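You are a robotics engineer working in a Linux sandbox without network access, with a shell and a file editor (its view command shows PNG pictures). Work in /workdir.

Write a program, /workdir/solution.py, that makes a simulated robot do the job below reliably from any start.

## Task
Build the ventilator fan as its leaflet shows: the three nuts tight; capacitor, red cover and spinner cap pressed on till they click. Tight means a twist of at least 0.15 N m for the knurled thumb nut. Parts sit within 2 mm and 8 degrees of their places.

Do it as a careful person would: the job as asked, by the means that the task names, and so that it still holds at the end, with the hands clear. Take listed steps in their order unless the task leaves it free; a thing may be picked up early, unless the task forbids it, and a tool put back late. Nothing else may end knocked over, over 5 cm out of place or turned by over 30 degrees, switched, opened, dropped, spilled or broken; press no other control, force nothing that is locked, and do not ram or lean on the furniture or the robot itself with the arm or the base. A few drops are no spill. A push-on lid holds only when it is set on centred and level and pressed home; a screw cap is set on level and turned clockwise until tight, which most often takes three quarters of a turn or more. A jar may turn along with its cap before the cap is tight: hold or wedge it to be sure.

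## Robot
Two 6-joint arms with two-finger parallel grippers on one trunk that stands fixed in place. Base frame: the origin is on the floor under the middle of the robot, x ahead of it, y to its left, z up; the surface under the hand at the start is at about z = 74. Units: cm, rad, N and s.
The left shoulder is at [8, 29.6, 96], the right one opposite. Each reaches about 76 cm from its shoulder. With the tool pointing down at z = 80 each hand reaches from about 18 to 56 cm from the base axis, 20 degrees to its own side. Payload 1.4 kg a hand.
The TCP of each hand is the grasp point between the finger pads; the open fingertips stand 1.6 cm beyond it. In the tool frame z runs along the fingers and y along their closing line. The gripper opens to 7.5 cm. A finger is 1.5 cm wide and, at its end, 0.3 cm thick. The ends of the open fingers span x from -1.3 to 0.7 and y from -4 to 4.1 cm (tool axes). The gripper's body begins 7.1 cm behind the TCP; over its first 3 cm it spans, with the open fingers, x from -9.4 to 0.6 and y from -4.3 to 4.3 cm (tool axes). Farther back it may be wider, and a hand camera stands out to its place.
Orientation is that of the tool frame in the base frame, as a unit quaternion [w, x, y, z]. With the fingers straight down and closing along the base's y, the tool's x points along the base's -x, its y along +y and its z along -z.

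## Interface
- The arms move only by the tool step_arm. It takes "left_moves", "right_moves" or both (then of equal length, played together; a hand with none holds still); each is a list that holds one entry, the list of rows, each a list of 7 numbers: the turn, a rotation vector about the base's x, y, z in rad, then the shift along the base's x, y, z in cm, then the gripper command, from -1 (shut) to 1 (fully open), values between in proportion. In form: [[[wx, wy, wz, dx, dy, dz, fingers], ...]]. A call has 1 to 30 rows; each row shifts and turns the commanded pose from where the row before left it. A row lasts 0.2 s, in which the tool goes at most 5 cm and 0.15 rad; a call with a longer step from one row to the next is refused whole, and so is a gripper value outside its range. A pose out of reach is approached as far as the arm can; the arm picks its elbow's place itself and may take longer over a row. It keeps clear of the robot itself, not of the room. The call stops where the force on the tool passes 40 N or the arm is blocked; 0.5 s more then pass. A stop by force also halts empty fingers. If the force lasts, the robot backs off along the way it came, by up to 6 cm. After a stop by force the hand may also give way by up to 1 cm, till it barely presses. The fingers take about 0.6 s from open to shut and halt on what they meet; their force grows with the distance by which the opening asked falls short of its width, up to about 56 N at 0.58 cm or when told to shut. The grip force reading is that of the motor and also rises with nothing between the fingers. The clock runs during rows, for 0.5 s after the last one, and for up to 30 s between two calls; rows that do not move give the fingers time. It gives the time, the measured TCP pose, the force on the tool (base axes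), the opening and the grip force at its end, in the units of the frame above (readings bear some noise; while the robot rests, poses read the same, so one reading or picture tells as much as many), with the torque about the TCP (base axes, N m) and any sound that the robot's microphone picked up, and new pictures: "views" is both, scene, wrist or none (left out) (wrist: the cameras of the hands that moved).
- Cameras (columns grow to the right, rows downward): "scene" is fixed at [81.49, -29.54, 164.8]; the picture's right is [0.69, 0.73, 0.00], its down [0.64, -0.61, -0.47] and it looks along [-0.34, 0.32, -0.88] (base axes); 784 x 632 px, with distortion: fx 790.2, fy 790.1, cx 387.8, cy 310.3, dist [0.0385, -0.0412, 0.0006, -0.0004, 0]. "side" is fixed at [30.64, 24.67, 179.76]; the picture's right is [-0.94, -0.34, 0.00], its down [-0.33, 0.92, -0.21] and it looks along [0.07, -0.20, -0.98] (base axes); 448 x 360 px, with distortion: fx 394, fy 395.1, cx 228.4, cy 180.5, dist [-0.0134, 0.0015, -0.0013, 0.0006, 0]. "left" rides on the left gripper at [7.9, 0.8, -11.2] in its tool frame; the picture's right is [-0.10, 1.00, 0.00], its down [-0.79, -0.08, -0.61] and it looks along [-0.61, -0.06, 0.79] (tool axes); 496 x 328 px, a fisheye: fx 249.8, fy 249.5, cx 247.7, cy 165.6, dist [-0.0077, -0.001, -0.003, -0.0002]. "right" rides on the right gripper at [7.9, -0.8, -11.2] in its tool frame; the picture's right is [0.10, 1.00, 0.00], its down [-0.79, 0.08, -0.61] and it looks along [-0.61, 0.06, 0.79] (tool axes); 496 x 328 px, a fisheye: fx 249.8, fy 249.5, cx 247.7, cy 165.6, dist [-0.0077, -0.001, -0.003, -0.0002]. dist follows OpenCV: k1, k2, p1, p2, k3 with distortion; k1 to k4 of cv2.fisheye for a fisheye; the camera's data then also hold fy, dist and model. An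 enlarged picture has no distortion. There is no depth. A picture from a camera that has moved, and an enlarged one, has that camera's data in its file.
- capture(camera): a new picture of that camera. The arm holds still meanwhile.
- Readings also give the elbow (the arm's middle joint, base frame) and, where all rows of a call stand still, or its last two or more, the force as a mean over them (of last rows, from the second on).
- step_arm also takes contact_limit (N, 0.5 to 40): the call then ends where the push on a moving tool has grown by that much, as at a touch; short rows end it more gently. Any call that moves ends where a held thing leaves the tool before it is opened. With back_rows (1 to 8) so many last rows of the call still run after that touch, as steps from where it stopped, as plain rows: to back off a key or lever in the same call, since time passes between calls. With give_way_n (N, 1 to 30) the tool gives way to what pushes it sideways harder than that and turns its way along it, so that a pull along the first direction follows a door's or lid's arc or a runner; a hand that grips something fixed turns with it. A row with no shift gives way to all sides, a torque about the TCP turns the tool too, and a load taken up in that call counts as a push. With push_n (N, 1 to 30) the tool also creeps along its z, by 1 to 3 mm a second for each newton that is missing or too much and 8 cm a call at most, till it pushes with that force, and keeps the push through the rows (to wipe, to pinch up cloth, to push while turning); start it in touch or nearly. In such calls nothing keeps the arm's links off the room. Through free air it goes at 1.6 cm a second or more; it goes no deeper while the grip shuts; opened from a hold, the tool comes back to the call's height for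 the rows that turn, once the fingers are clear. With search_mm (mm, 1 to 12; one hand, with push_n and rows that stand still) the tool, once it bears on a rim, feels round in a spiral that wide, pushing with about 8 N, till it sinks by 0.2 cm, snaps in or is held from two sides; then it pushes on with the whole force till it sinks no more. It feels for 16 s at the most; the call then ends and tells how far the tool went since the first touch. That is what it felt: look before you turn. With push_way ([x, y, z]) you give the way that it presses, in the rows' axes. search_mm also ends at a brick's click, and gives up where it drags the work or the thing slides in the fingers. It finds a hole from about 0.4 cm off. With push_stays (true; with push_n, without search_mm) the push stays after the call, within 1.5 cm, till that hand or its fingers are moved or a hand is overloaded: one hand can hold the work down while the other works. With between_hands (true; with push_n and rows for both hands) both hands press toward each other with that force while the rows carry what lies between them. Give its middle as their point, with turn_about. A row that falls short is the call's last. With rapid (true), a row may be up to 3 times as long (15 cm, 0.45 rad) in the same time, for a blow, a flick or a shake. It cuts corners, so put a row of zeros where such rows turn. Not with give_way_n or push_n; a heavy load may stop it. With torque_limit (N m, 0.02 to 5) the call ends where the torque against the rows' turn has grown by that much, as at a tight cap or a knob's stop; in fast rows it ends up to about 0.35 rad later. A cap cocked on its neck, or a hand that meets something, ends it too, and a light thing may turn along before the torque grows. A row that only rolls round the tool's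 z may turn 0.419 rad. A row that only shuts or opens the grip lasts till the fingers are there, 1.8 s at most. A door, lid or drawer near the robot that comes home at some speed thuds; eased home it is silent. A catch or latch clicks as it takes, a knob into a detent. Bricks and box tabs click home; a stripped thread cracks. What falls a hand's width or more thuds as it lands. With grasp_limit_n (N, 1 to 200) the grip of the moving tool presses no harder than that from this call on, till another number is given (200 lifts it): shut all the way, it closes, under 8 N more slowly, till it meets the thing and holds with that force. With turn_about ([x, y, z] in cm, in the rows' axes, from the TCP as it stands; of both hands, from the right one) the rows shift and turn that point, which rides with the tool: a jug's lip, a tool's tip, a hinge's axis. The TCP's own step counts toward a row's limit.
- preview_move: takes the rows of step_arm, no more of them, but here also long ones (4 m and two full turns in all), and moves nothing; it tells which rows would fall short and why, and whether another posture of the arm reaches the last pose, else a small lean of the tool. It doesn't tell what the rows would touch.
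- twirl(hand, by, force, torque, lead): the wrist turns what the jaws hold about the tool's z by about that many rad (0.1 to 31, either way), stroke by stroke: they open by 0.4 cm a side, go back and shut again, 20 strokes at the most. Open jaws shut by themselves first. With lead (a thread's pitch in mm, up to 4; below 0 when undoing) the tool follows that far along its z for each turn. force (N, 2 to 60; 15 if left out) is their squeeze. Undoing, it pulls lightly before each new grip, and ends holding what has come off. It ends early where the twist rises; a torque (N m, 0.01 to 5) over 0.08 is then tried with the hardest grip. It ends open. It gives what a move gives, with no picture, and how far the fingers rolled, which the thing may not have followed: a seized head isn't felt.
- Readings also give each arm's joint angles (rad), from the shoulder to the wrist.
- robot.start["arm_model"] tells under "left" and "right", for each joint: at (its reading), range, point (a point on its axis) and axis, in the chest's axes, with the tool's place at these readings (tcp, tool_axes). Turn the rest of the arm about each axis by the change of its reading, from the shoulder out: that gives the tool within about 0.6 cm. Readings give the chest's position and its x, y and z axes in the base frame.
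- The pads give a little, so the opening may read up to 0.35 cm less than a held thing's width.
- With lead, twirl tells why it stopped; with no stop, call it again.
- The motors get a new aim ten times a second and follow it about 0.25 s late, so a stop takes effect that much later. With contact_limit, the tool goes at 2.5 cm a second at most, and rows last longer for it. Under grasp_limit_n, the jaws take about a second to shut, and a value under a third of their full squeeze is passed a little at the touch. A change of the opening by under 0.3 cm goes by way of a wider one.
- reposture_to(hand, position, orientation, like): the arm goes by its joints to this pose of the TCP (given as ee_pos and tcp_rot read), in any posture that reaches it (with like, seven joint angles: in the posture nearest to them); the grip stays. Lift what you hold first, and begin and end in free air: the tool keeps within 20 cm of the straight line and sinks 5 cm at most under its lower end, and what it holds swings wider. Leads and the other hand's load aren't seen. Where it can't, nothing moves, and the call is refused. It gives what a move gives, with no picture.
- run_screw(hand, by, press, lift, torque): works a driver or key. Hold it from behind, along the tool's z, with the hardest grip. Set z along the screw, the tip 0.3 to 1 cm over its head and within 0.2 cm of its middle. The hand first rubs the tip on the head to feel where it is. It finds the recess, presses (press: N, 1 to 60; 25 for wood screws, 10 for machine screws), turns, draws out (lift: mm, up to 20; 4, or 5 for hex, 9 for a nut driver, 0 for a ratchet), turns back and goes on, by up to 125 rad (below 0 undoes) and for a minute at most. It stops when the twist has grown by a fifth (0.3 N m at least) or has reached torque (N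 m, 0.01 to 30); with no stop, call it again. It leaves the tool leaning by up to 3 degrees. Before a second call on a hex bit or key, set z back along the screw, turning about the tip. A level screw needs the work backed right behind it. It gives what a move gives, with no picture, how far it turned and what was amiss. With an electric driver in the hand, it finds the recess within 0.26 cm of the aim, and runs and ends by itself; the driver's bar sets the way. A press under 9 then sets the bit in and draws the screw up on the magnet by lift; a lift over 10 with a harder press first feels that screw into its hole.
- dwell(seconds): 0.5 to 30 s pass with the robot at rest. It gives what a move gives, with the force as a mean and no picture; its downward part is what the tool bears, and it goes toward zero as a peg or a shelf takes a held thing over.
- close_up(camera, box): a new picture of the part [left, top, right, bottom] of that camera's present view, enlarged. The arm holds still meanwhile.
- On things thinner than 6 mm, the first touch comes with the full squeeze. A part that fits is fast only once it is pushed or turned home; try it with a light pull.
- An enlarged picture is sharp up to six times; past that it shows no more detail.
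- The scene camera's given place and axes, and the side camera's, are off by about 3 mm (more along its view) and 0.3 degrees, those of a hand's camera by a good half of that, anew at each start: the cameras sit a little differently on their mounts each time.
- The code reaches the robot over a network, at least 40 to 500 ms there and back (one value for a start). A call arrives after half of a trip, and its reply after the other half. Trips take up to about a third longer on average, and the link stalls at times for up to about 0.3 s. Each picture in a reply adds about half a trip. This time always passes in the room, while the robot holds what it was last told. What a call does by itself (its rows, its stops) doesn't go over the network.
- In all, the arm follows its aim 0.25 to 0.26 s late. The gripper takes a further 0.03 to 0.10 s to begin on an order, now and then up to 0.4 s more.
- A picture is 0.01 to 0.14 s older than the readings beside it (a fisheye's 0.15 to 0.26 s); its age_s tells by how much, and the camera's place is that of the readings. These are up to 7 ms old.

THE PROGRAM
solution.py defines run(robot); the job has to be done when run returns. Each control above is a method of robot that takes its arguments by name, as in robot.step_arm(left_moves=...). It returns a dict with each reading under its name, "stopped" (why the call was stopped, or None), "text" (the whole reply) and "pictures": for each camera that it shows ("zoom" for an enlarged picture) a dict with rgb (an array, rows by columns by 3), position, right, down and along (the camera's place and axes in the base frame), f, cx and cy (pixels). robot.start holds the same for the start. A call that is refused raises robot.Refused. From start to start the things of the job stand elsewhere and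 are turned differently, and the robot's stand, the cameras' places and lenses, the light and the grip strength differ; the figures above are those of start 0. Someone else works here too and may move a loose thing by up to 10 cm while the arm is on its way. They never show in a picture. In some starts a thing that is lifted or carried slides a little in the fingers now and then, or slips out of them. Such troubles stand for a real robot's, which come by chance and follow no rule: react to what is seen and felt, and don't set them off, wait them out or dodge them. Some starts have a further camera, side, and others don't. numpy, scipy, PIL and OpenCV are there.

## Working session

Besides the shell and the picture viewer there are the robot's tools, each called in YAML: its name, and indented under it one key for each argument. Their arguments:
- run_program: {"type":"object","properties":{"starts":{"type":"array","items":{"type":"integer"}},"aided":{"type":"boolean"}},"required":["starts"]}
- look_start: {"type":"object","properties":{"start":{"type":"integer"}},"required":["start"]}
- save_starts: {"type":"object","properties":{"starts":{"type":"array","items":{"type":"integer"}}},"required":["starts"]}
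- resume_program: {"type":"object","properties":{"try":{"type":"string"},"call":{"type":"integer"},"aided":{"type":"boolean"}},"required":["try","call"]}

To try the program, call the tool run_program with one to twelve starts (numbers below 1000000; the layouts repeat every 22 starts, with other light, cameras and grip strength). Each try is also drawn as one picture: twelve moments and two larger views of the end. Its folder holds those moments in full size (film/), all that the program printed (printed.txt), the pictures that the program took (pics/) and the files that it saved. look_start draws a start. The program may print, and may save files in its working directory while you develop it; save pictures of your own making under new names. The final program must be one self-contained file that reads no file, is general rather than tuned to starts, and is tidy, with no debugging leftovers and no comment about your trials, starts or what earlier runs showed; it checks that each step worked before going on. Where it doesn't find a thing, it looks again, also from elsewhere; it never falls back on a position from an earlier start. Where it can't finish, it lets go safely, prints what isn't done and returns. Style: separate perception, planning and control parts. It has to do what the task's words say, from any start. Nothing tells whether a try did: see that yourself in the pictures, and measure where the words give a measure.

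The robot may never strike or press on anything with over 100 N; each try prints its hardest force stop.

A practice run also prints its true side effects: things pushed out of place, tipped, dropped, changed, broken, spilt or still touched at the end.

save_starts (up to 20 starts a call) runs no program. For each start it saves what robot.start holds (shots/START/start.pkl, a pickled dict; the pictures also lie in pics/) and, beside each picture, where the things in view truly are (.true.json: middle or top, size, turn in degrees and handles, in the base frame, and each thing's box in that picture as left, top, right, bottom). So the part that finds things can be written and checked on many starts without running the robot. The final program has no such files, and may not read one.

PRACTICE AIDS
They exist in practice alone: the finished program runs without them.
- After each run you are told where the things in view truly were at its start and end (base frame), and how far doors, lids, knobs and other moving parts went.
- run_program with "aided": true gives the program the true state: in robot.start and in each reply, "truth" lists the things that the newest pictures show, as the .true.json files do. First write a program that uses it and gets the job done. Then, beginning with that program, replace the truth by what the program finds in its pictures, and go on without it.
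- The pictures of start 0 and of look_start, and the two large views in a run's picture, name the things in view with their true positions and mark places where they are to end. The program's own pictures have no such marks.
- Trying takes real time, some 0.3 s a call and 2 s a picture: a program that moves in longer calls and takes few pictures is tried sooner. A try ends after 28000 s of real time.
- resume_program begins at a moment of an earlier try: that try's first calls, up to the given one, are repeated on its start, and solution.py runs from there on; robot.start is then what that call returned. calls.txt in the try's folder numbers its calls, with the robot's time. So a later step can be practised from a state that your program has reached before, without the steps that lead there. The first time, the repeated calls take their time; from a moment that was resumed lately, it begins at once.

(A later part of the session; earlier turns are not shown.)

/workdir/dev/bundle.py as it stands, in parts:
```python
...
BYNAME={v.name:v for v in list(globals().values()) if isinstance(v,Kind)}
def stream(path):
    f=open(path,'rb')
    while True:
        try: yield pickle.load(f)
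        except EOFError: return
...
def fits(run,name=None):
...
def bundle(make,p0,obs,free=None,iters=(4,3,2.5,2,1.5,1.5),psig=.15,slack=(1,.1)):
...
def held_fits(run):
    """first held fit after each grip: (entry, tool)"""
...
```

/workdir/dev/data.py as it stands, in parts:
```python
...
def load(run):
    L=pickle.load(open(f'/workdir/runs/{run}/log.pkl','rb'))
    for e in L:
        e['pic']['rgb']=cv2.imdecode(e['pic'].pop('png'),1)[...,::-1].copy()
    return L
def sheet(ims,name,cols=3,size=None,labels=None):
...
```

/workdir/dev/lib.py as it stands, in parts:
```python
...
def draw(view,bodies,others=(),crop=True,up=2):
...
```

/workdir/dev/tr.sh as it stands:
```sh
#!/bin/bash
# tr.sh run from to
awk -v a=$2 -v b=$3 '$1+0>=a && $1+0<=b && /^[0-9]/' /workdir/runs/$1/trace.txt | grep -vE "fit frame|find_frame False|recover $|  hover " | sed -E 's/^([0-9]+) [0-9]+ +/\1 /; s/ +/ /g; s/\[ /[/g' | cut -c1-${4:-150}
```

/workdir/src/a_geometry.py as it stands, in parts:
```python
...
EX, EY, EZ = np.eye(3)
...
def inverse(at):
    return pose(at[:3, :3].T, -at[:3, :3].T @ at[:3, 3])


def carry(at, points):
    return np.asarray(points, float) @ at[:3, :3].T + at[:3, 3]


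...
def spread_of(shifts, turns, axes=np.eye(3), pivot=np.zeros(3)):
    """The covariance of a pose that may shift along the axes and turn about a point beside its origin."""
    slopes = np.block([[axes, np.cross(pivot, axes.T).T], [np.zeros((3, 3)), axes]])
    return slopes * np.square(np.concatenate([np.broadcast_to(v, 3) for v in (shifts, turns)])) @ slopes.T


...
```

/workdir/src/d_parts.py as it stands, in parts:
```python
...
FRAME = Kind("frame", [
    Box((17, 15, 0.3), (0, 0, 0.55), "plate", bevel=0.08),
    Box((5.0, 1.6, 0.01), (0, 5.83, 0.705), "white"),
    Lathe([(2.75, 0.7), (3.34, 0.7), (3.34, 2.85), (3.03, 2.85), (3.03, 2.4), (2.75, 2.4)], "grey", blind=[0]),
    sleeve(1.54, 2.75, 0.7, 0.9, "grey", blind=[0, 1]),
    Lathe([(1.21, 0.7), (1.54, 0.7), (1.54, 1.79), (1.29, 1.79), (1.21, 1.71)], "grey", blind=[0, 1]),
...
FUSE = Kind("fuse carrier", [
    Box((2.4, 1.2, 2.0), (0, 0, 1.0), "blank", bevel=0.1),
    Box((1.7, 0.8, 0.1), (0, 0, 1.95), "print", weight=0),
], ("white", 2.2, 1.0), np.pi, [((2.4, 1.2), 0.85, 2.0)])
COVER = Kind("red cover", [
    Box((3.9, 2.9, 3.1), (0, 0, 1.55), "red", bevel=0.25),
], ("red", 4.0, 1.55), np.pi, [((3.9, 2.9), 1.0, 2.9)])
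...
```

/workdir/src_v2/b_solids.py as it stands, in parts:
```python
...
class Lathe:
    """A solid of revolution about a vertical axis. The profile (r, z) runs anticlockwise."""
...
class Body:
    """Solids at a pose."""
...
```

View /workdir/v/c.jpg

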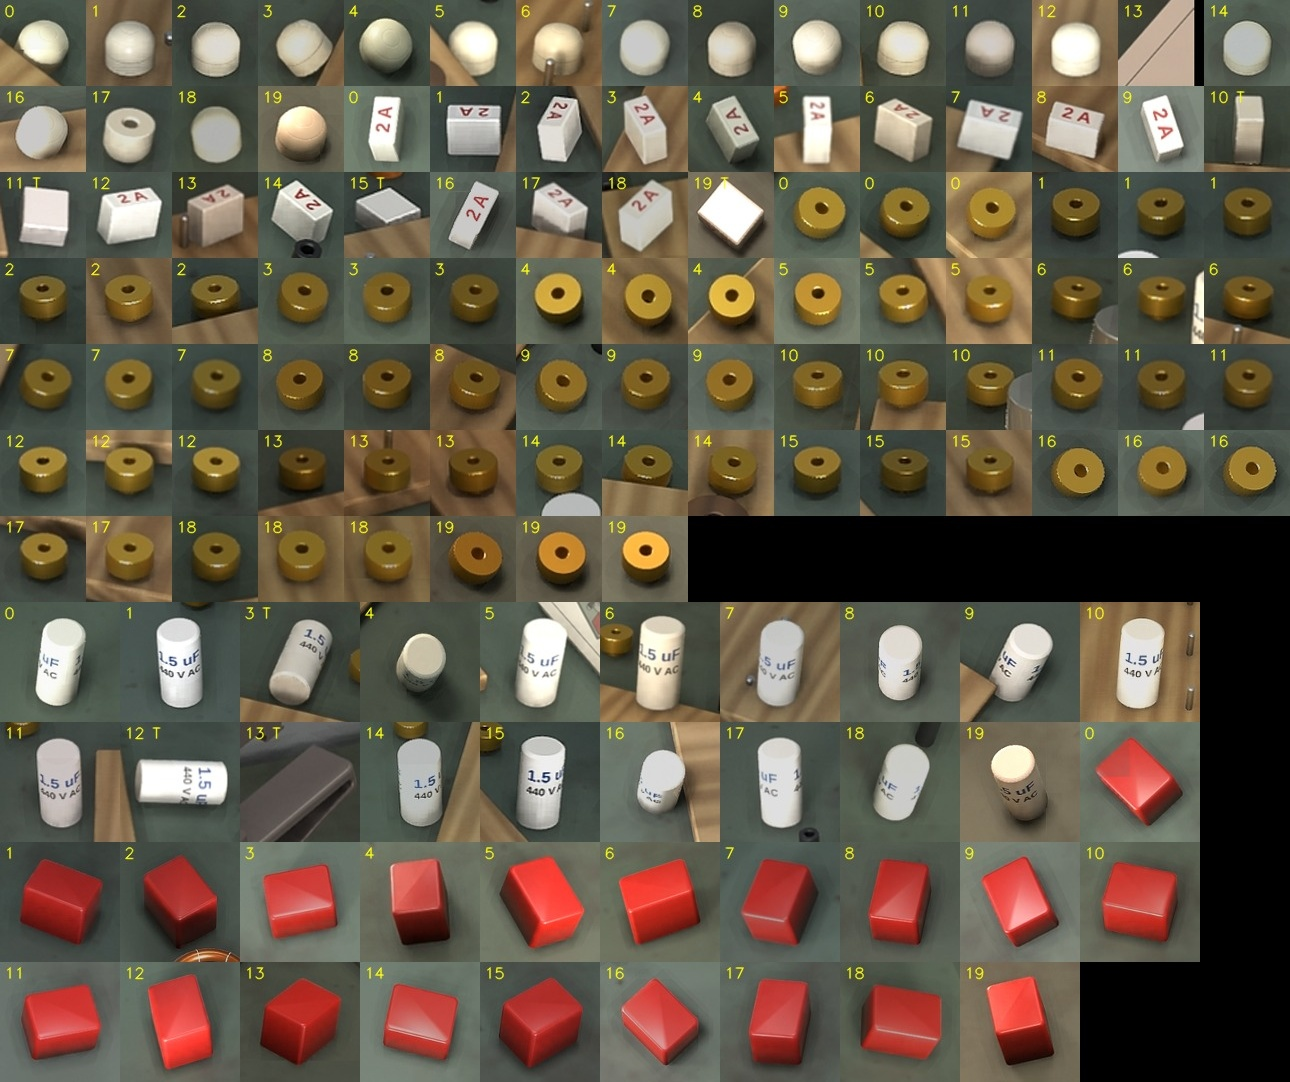

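```bash
cd /workdir && export OPENBLAS_NUM_THREADS=1; sed -n '/^class Lathe/,/^class [A-KM-Z]/p' src/b_solids.py | head -70; python - <<'E'
exec(open('/workdir/dev/bundle.py').read())
obs=[]
for run,ns in (('012_start119',(31,48,62,54)),('013_start141',(34,49,41)),('013_start145',(49,))):
    seen=set()
    for e in fits(run,'spinner cap'):
        if e['n'] in ns and e['n'] not in seen: seen.add(e['n']);obs.append(e)
def make(p): return [Lathe([(0.3,0),(1.1,0),(1.1,p['s']),(1.1,p['h1']),(p['r2'],p['h2']),(p['r3'],p['h3']),(p['r4'],p['H']),(0,p['H'])],'white',smooth=[3,4,5])]
for o in obs: o['sp']=spread_of(1,.01 if o['n'] not in (54,41) else .04)
p=bundle(make,dict(s=.55,h1=1.15,r2=.98,h2=1.55,r3=.72,h3=1.85,r4=.4,H=2.0),obs,iters=(6,4,3,2,2))
sheet([draw(o['view'],[Body(make(p),o['at'])],o['others'],up=1) for o in obs],'a',4,320)
for o in obs: print(o['at'][:3,3])
E
```

```text
class Lathe:
    """A solid of revolution about a vertical axis. The profile (r, z) runs anticlockwise."""

    def __init__(self, profile, colour, x=0.0, y=0.0, smooth=(), blind=(), weight=1.0):
        self.profile = np.array(profile, float)
        self.colours = [colour] * len(profile) if isinstance(colour, str) else list(colour)
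        self.origin = np.array([x, y, 0.0])
        self.smooth, self.blind, self.weight = set(smooth), set(blind), weight
        self.steps = np.roll(self.profile, -1, 0) - self.profile
        self.normals = unit(self.steps[:, ::-1] * [1, -1])
        (self.bore, self.low), (self.radius, self.high) = self.profile.min(0), self.profile.max(0)
        self.middle = self.origin + EZ * (self.low + self.high) / 2
        self.reach = np.hypot(self.radius, (self.high - self.low) / 2)

    def edges(self, eye, spacing):
        eye = eye - self.origin
        for k, (r, z) in enumerate(self.profile):
            if r < 0.05 or k in self.blind:
                continue
            angles = np.linspace(0, 2 * np.pi, max(10, int(2 * np.pi * r / spacing)), endpoint=False)
            out = np.stack([np.cos(angles), np.sin(angles), 0 * angles], 1)
            points = out * r + EZ * z
            sight = eye - points
            before, after = (((out * n[0] + EZ * n[1]) * sight).sum(1) > 0
                             for n in (self.normals[k - 1], self.normals[k]))
            weights = np.where(before != after, 1.0, 0.0 if k in self.smooth else 0.5 * before)
            yield points + self.origin, np.cross(EZ, out), weights * self.weight
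        across, bearing = np.hypot(*eye[:2]), np.arctan2(eye[1], eye[0])
        for (r, z), step, normal in zip(self.profile, self.steps, self.normals):
            if normal[0] < 0.3:
                continue
            cosine = (normal[0] * r + normal[1] * (z - eye[2])) / (normal[0] * max(across, 1e-6))
            count = int(norm(step) / spacing + 0.5)
            if abs(cosine) >= 1 or not count:
                continue
            along = (np.arange(count)[:, None] + 0.5) / count
            for angle in (bearing + np.arccos(cosine), bearing - np.arccos(cosine)):
                out = np.array([np.cos(angle), np.sin(angle), 0])
                way = out * step[0] + EZ * step[1]
                yield (self.origin + out * r + EZ * z + along * way, np.tile(unit(way), (count, 1)),
                       np.full(count, self.weight))

    def cast(self, eye, rays):
        """Distance along each unit ray to its first hit, and the index of the face hit."""
        eye = eye - self.origin
        (r, z), (dr, dz) = self.profile.T, self.steps.T
        flat = np.abs(dz) < 1e-6
        slope = dr / np.where(flat, 1, dz)
        base, rise = r + slope * (eye[2] - z), rays[:, 2:]
        square, mixed = (rays[:, :2] ** 2).sum(1)[:, None], (rays[:, :2] @ eye[:2])[:, None]
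        a, b, c = square - (slope * rise) ** 2, mixed - base * slope * rise, eye[:2] @ eye[:2] - base ** 2
        with np.errstate(all="ignore"):
            root = np.sqrt(b * b - a * c)
            best = np.full(a.shape, np.inf)
            for t in ((-b - root) / a, (-b + root) / a):
                part = (eye[2] + t * rise - z) / dz
                best = np.where(~flat & (t > 0) & (part >= 0) & (part <= 1) & (t < best), t, best)
            t = (z - eye[2]) / rise
            part = (np.sqrt(square * t * t + 2 * mixed * t + eye[:2] @ eye[:2]) - r) / dr
            best = np.where(flat & (t > 0) & (part >= 0) & (part <= 1), t, best)
        return best.min(1), best.argmin(1)

    def distance(self, points):
        points = points - self.origin
        r = np.hypot(points[..., 0], points[..., 1])
        across = np.maximum(r - self.radius, self.bore - r) if self.bore > 1.0 else r - self.radius
        along = np.maximum(self.low - points[..., 2], points[..., 2] - self.high)
        return np.where((across > 0) & (along > 0), np.hypot(across, along), np.maximum(across, along))

    def outline(self):
6 score 0.439
4 score 0.480
3 score 0.481
2 score 0.511
2 score 0.515
s=0.535(101) h1=1.155(23) r2=0.907(35) h2=1.547(62) r3=0.695(93) h3=1.813(114) r4=0.402(28) H=1.947(60)
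[32.77 -3.24 74.1 ]
[32.93 -3.23 74.09]
[32.58 -3.4  75.22]
[ 36.24 -36.41  73.99]
[32.95 -3.11 74.18]
[32.8  -3.1  75.25]
[ 36.6  -36.58  74.05]
[41.53 30.37 73.33]
```

View /workdir/v/a.jpg

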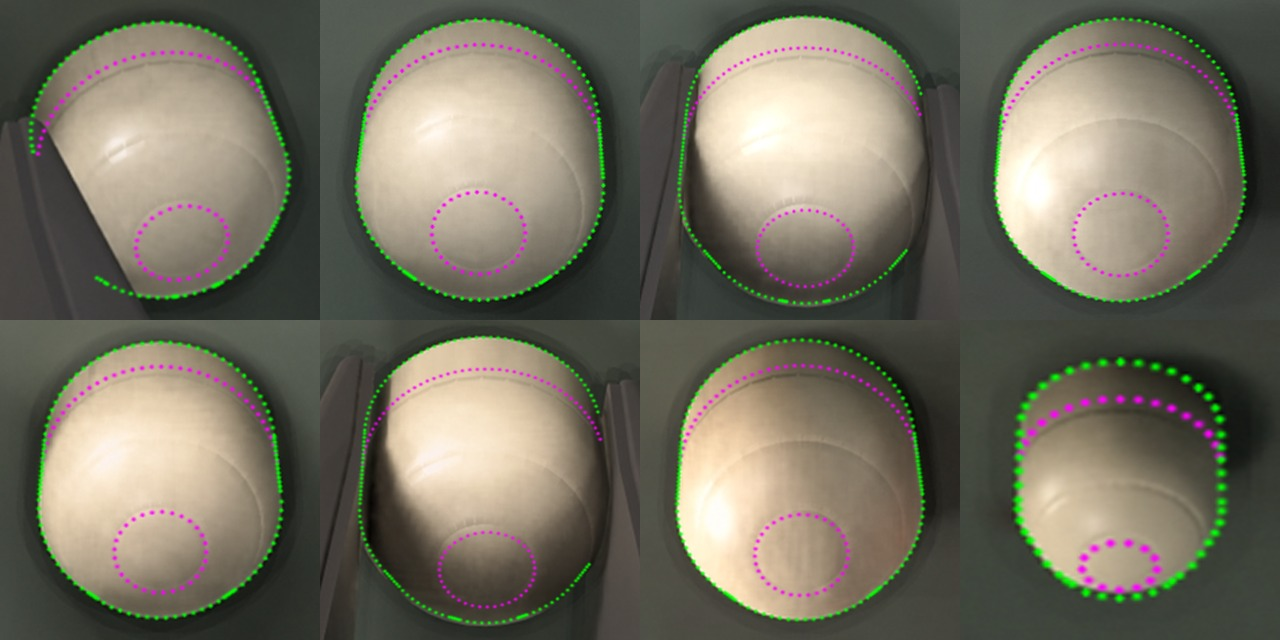

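```bash
cd /workdir && export OPENBLAS_NUM_THREADS=1; python - <<'E'
exec(open('/workdir/dev/bundle.py').read())
import collections
bykind=collections.defaultdict(list)
for run in sorted(os.listdir('runs')):
    if run[:3]!='013': continue
    R=list(stream(f'runs/{run}/replies.pkl'));out={'left':[],'right':[]}
    for e in held_fits(run):
        k=BYNAME[e['name'][0]];n,tool=e['others'][0]
        if k in (FUSE,COVER,FRAME): p=carry(e['at'],EZ*carry(inverse(e['at']),carry(tool,EZ))[2])
        else: p=carry(e['at'],EZ*carry(inverse(e['at']),carry(tool,EZ))[2])
        out[R[e['n']-1][1]['camera']].append((k.name,carry(inverse(tool),p)[1]))
    for s,v in out.items():
        if len(v)>2:
            y=np.array([b for a,b in v]);print(run[-3:],s[0],'med %.3f sd %.3f'%(np.median(y),y.std()),' '.join('%d'%round(100*b) for b in y))
            for a,b in v: bykind[a].append(b-np.median(y))
for a,v in bykind.items(): print(a,len(v),'%.3f %.3f'%(np.mean(v),np.std(v)))
E
```

```text
132 l med -0.026 sd 0.007 -4 -3 -2 -2 -4 -3 -2 -3 -2
132 r med -0.062 sd 0.021 -11 -6 -6 -5 -8
136 l med 0.067 sd 0.015 6 7 9 8 9 5 5
136 r med -0.087 sd 0.013 -10 -8 -9 -9 -8 -9 -9 -9 -13
137 l med 0.013 sd 0.012 -2 3 0 0 1 1 2 1 2 1 -1
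137 r med 0.032 sd 0.013 5 2 4 3 3 4 2 1 5
138 l med -0.032 sd 0.014 -2 -5 -3 -4 -3 -3 -1
138 r med 0.026 sd 0.006 2 2 3 3
139 l med 0.036 sd 0.025 1 1 7 3 4 4 4 4 3 5 10 6 8
139 r med 0.093 sd 0.013 11 7 10 11 9 9 9
140 l med 0.052 sd 0.021 4 3 5 4 10 4 5 9 6 5
140 r med 0.026 sd 0.013 1 4 3 3 0 3 2
141 r med 0.046 sd 0.023 5 9 4
142 l med -0.060 sd 0.008 -7 -7 -6 -5 -6 -7 -6 -5 -5 -6 -6 -4 -6 -5
142 r med 0.013 sd 0.014 0 4 2 1 1 1
143 l med -0.010 sd 0.020 -3 5 -1 -1 1 0 -1 -1 -1 -1
143 r med -0.071 sd 0.013 -5 -10 -7 -7 -7 -9 -6 -6 -6 -8
144 l med -0.065 sd 0.026 -10 -2 -10 -6 -6 -7
144 r med -0.061 sd 0.024 -6 -7 -2
145 l med 0.058 sd 0.009 4 7 6 5 7 6
145 r med 0.058 sd 0.013 6 5 3 7 6
148 l med 0.068 sd 0.067 27 15 12 7 7 6 6 6 6
148 r med 0.045 sd 0.010 4 3 4 6 5
frame 12 -0.016 0.008
capacitor 16 0.014 0.052
tube 40 0.002 0.014
bearing 20 0.006 0.009
rotor 9 0.007 0.010
nylon spacer 11 -0.001 0.014
nut 9 0.018 0.028
fuse carrier 24 0.003 0.029
red cover 11 0.000 0.009
stator 11 -0.002 0.008
end shield 11 -0.008 0.007
spinner cap 1 0.000 0.000
```

```bash
cd /workdir && export OPENBLAS_NUM_THREADS=1; dev/tr.sh 013_start143 151 215 130| grep -vE "pass_gate| h " | head -30; dev/tr.sh 013_start144 78 115 130;  python - <<'E'
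exec(open('/workdir/dev/bundle.py').read())
ims=[];L=[]
for run,ns in (('013_start143',(122,145,150,165,172,174)),('013_start144',(95,104))):
    for e in fits(run):
        if e['n'] in ns and e['name'] and e['name'][0] in('fuse carrier','capacitor') and (run,e['n']) not in L:
            ims.append(draw(e['view'],[Body(BYNAME[e['name'][0]].solids,e['at'])],e['others'],crop=False,up=1));L.append((run,e['n']))
sheet(ims,'a',4,320,[l[1] for l in L])
E
```

```text
151 fit step:fuse carrier
151 SETBACK no way to take the fuse carrier
151 fit step:fuse carrier
151 reconsider carrier[44.5 -15.1 74.3] T89
154 fit fuse carrier s0.67 sh1.00 d [0.09 0.02 -0.11] [-0. 0.1 0. ] chi0
154 search R [43.62 -15.55 74.27] 6 [fuse carrier] -> [carrier[43.2 -15.8 74.5] T90]
154 take Relaying R carrier[43.2 -15.8 74.5] T90 cost 2.0 tilt0 w2.3 o3.9
156 fit fuse carrier s0.68 sh1.00 d [0.02 -0.11 0.08] [0. -0.1 -0.2] chi0
160 close_in 4 [0. 0.07 -0.09] 0.2
163 fit fuse carrier s0.53 sh0.86 d [0.1 -0.04 0.06] [-0.1 -0.1 0.1] chi1
163 held w2.30 [0.07 0.02 -0.1 0. 0. 0. ]
163 put_down R [35.92 -34.19 74.58]
165 fit fuse carrier s0.46 sh0.85 d [-0. 0. 0.04] [1.5 1.2 0. ] chi0
167 close_in 2 [0.03 -0.04 -0. ] 0.6
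168 let_go R
171 fit fuse carrier s0.63 sh1.00 d [0.04 -0.04 0.05] [0. 0.5 -0.5] chi0
171 take Errand R carrier[35.9 -34.2 74.6] T91 cost 1.2 tilt36 w2.4 o4.0
173 fit fuse carrier s0.60 sh1.00 d [-0.09 0.15 0.21] [-0.3 -0.4 0.3] chi1
179 close_in 6 [-0.08 0.06 -0.19] 1.2
183 fit fuse carrier s0.50 sh0.95 d [-0.13 0.04 0.07] [0.6 0.4 0.3] chi1
183 held w2.27 [0.06 0.16 0.18 -0.03 -0. 0.01]
183 put_down R [39.5 -39.5 73.94]
185 fit fuse carrier s0.41 sh0.94 d [0.02 -0.01 0.06] [-0.1 -0.4 0. ] chi0
189 close_in 4 [-0.26 0.1 -0.2 ] 0.8
190 let_go R
193 fit fuse carrier s0.48 sh1.00 d [0.86 -0.2 0.63] [-0.6 -0.7 0.1] chi30
193 take Fitting R carrier[39.9 -39.6 74.1] cost 1.4 tilt0 w2.4 o4.0
195 fit fuse carrier s0.68 sh1.00 d [0.1 -0.09 -0.2 ] [-0.6 -0.4 1.6] chi2
198 close_in 3 [0.14 -0.05 0.09] 0.5
201 fit fuse carrier s0.36 sh0.75 d [0.04 -0.1 -0.01] [-0.1 -1.2 -0.1] chi1
78 fit capacitor s0.58 sh0.86 d [0.31 0.21 -0.23] [-0. -0.8 0.6] chi3
82 close_in 3 [0.06 -0.15 0.04] 0.6
86 fit capacitor s0.41 sh0.90 d [0.12 0.02 0.08] [-0.1 2.1 -0.5] chi2
86 held w2.36 [0.01 -0.05 -0.2 -0.04 0.02 0. ]
86 put_down L [38.2 15.13 75.26]
88 fit capacitor s0.36 sh0.89 d [0.05 -0.06 0.03] [0.5 0.3 -0.2] chi0
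90 close_in 2 [0.06 -0.02 0.23] 0.3
91 let_go L
94 fit capacitor s0.47 sh1.00 d [0.23 0.16 -0.38] [0.3 0.5 1. ] chi9
94 take Errand R capacitor[38.3 15.4 75.1] T88 cost 2.3 tilt53 w2.5 o4.1
97 fit capacitor s0.49 sh1.00 d [-0.17 0.24 0.23] [1.3 0.8 -0.2] chi3
101 close_in 4 [-0.04 -0.08 -0. ] 0.5
104 fit capacitor s0.25 sh0.97 d [0.04 0.06 -0.02] [-1.7 -1.1 0.1] chi1
104 fit capacitor s0.49 sh0.97 d [-0.19 0.35 0.3 ] [2. 1.3 0. ] chi1
104 held w2.36 [-0.03 -0.14 0.35 -0.03 -0. 0.01]
104 put_down R [44. -21.5 74. ]
106 fit capacitor s0.44 sh0.96 d [-0. -0. 0.01] [-0. 0. 0.] chi0
109 close_in 3 [-0.1 0.02 -0.07] 0.1
110 let_go R
113 fit capacitor s0.44 sh1.00 d [-0.19 -0.27 0.02] [-0.1 0.1 -0.1] chi1
113 take Fitting R capacitor[43.9 -21.7 74. ] cost 0.3 tilt0 w2.5 o4.1
115 fit capacitor s0.59 sh1.00 d [0.22 -0.08 -0.14] [-0.1 -0.6 0. ] chi2
```

View /workdir/v/a.jpg

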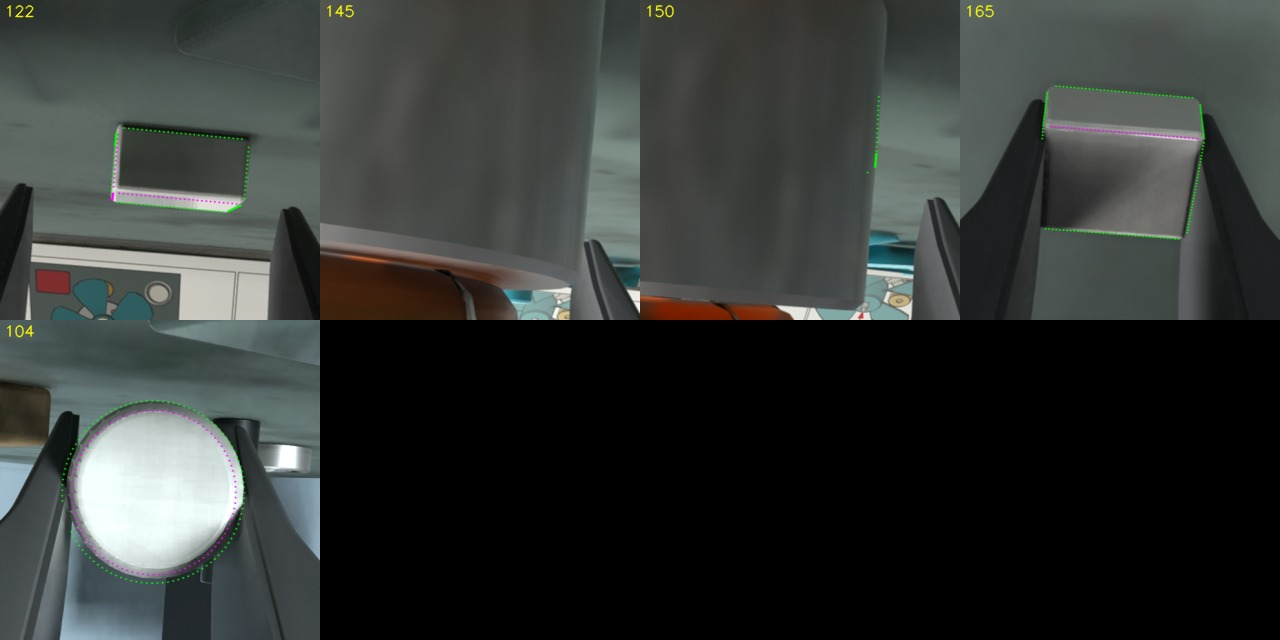

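```bash
cd /workdir && export OPENBLAS_NUM_THREADS=1; grep -E " turn | probe|!!" runs/014_start132/trace.txt | sed -E 's/ +/ /g; s/ F \[.*//' | cut -c1-170 | awk '/turns (5\.[5-9]|6\.)/ || /probe/ || /!!/' | head -32; grep -E " turn " runs/013_start143/trace.txt | sed -E 's/ +/ /g; s/ F \[.*//' | tail -6; for r in 132 136 137 138 139 140 141 142 143 144 145 148; do python - <<E
import pickle
f=open('runs/013_start$r/replies.pkl','rb');m=0
try:
    while 1:
        r=pickle.load(f)[2];m=max(m,r.get('left_grasp_force',0),r.get('right_grasp_force',0))
except Exception: print($r,m,end='; ')
E
done; echo; dev/tr.sh 013_start140 290 482 140 | grep -vE "pass_gate| h |fit (rotor|bearing|nylon|tube)" | awk '/stator/{p=1} p' | head -24;  dev/tr.sh 013_start140 455 482 140 | head -22
```

```text
426 713 turn 2.79 False False turns 5.75 w2.06 T [0.14, -0.02, 0.03]
429 724 turn 2.00 True False turns 6.07 w2.07 T [-0.15, -0.25, 0.19]
434 731 !! step_arm stopped in row 4 (left hand): the torque grew by the amount asked; the commanded pose is now the measured one
435 732 turn 2.00 True True turns 6.09 w2.02 T [-0.01, 0.11, -0.08]
439 737 !! step_arm stopped in row 4 (left hand): the torque grew by the amount asked; the commanded pose is now the measured one
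440 738 turn 2.00 True True turns 6.10 w2.02 T [-0.04, 0.01, -0.09]
560 957 turn 1.40 False False turns 5.52 w2.07 T [-0.02, -0.41, 0.12]
564 965 turn 1.40 True False turns 5.74 w2.06 T [0.16, 0.14, 0.06]
568 973 turn 1.40 True False turns 5.96 w2.07 T [0.08, -0.05, 0.05]
571 981 !! step_arm stopped in row 9 (left hand): the torque grew by the amount asked; the commanded pose is now the measured one
572 982 turn 1.40 True True turns 6.09 w2.05 T [-0.15, -0.02, -0.06]
576 987 !! step_arm stopped in row 4 (left hand): the torque grew by the amount asked; the commanded pose is now the measured one
577 988 turn 1.40 True True turns 6.10 w2.02 T [-0.12, -0.04, -0.09]
656 1150 turn 2.79 False False turns 5.76 w2.01 T [0.07, 0.02, 0.07]
659 1161 turn 2.00 True False turns 6.07 w2.07 T [0.22, 0.07, 0.18]
663 1167 !! step_arm stopped in row 4 (right hand): the torque grew by the amount asked; the commanded pose is now the measured one
664 1168 turn 2.00 True True turns 6.10 w2.04 T [0.04, -0.06, -0.05]
668 1172 !! step_arm stopped in row 4 (right hand): the torque grew by the amount asked; the commanded pose is now the measured one
669 1173 turn 2.00 True True turns 6.11 w2.04 T [0.18, -0.2, -0.12]
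687 1198 probe -48:0.24 6:0.31 63:0.36 54:0.42 44:0.49 42:0.40 36:0.35 40:0.42 w 2.08 55.8 frame -26.0
704 1222 probe 86:0.40 129:0.38 158:0.27 84:0.49 50:0.46 33:0.40 125:0.52 78:0.44 w 2.04 55.7 frame -26.1
717 1241 probe 62:0.38 114:0.56 125:0.33 97:0.50 75:0.37 33:0.47 -155:0.30 79:0.07 w 1.94 56.0 frame -26.0
728 1258 !! step_arm stopped in row 4 (right hand): the held thing left the tool; the commanded pose is now the measured one
729 1259 probe 143:0.45 94:0.43 132:0.35 114:0.50 83:0.35 14:0.26 -18:-0.04 -32:0.01 w 0.03 39.2 frame -26.1
536 815 turn 2.97 False False turns 4.23 w2.07 T [-0.11, -0.04, 0.01]
538 822 turn 2.97 False False turns 4.70 w2.04 T [-0.45, -0.22, 0.01]
541 828 turn 2.97 False False turns 5.17 w2.04 T [0.03, -0.02, 0.04]
543 836 turn 2.97 False False turns 5.64 w2.07 T [-0.42, -0.09, -0.01]
547 850 turn 2.00 True False turns 5.96 w2.09 T [0.0, 0.07, 0.12]
554 864 turn 2.00 True False turns 6.28 w0.00 T [-0.06, -0.01, 0.04]
132 57.0; 136 61.3; 137 51.9; 138 58.7; 139 54.8; 140 55.9; 141 52.6; 142 55.6; 143 57.0; 144 50.7; 145 52.6; 148 57.8; 
291 fit step:stator
291 take Errand R stator[23. -20.1 74. ] cost 0.3 tilt4 w6.0 o7.5
294 fit stator s0.43 sh1.00 d [-0.02 -0.08 -0.05] [0. -0. 0.] chi0
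297 close_in 3 [-0.05 -0.04 -0.04] 0.1
300 fit stator s0.18 sh0.88 d [0.14 0.08 0.14] [0.2 -0.4 -0. ] chi2
300 fit stator s0.24 sh0.94 d [-0.51 -0.4 -0.75] [-0.1 0.3 0. ] chi4
300 held w5.12 [0.54 0.43 0.8 0. -0.01 0. ]
300 put_down R [36.5 -27.5 74. ]
302 fit stator s0.20 sh0.94 d [-0.05 -0.01 0.02] [0. 1.5 -0. ] chi0
302 fit stator s0.20 sh0.93 d [-0.06 -0.01 0.02] [0. 1.7 -0. ] chi0
306 close_in 4 [-0.12 -0.03 -0.6 ] 0.3
307 let_go R
310 fit stator s0.43 sh1.00 d [0.71 0.14 0.02] [-0. -0. 0.1] chi5
310 take Fitting R stator[37.1 -27.4 74. ] cost 1.0 tilt0 w6.0 o7.5
312 fit stator s0.46 sh1.00 d [0.12 0.04 0.02] [0. -0.1 0. ] chi0
316 close_in 4 [-0.04 0.01 0.04] 0.3
319 fit stator s0.44 sh0.97 d [0.05 0.03 0.06] [0.2 -1. -0. ] chi0
319 held w5.94 [0.04 0. -0.1 -0.01 0.01 0. ]
319 set_in Fitting R stator[36.7 -27.3 74.9] cost 2.1 tilt0 w6.0 o7.5
321 fit stator s0.40 sh0.97 d [0.01 0.01 -0.02] [0. -0.1 0. ] chi0
327 close_in 5 [0.01 -0.01 0.14] 0.3
328 lower 1.15 -> True
329 close_in 1 [0.04 0.12 0.18] 0.4
330 lower -0.00 -> True
456 fit bearing s0.51 sh0.82 d [-0.02 0.07 -0.1 ] [0.1 -1. -0.1] chi1
456 misfit -> -0.10 0.02
456 secure -> True
456 DONE bearing cpu 46
456 fit step:end shield
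456 take Fitting R shield[42.6 -39.1 74. ] cost 0.7 tilt0 w3.2 o4.8
459 fit end shield s0.55 sh0.90 d [0.02 -0.14 0.05] [-0. -0. 0.1] chi0
466 close_in 7 [-0.09 0.03 -0.17] 0.5
470 fit end shield s0.50 sh0.83 d [0.05 0.01 0.08] [0.1 -0.4 -0.6] chi1
470 held w3.10 [0.03 -0.06 0.09 -0. -0. 0.01]
470 set_in Fitting R shield[42.8 -39.3 75.6] cost 1.7 tilt0 w3.2 o4.8
471 !! step_arm stopped in row 7 (right hand): the held thing left the tool; the commanded pose is now the measured one
471 SETBACK the end shield slipped out of the fingers
471 fit step:end shield
471 survey
482 Traceback (most recent call last):
```

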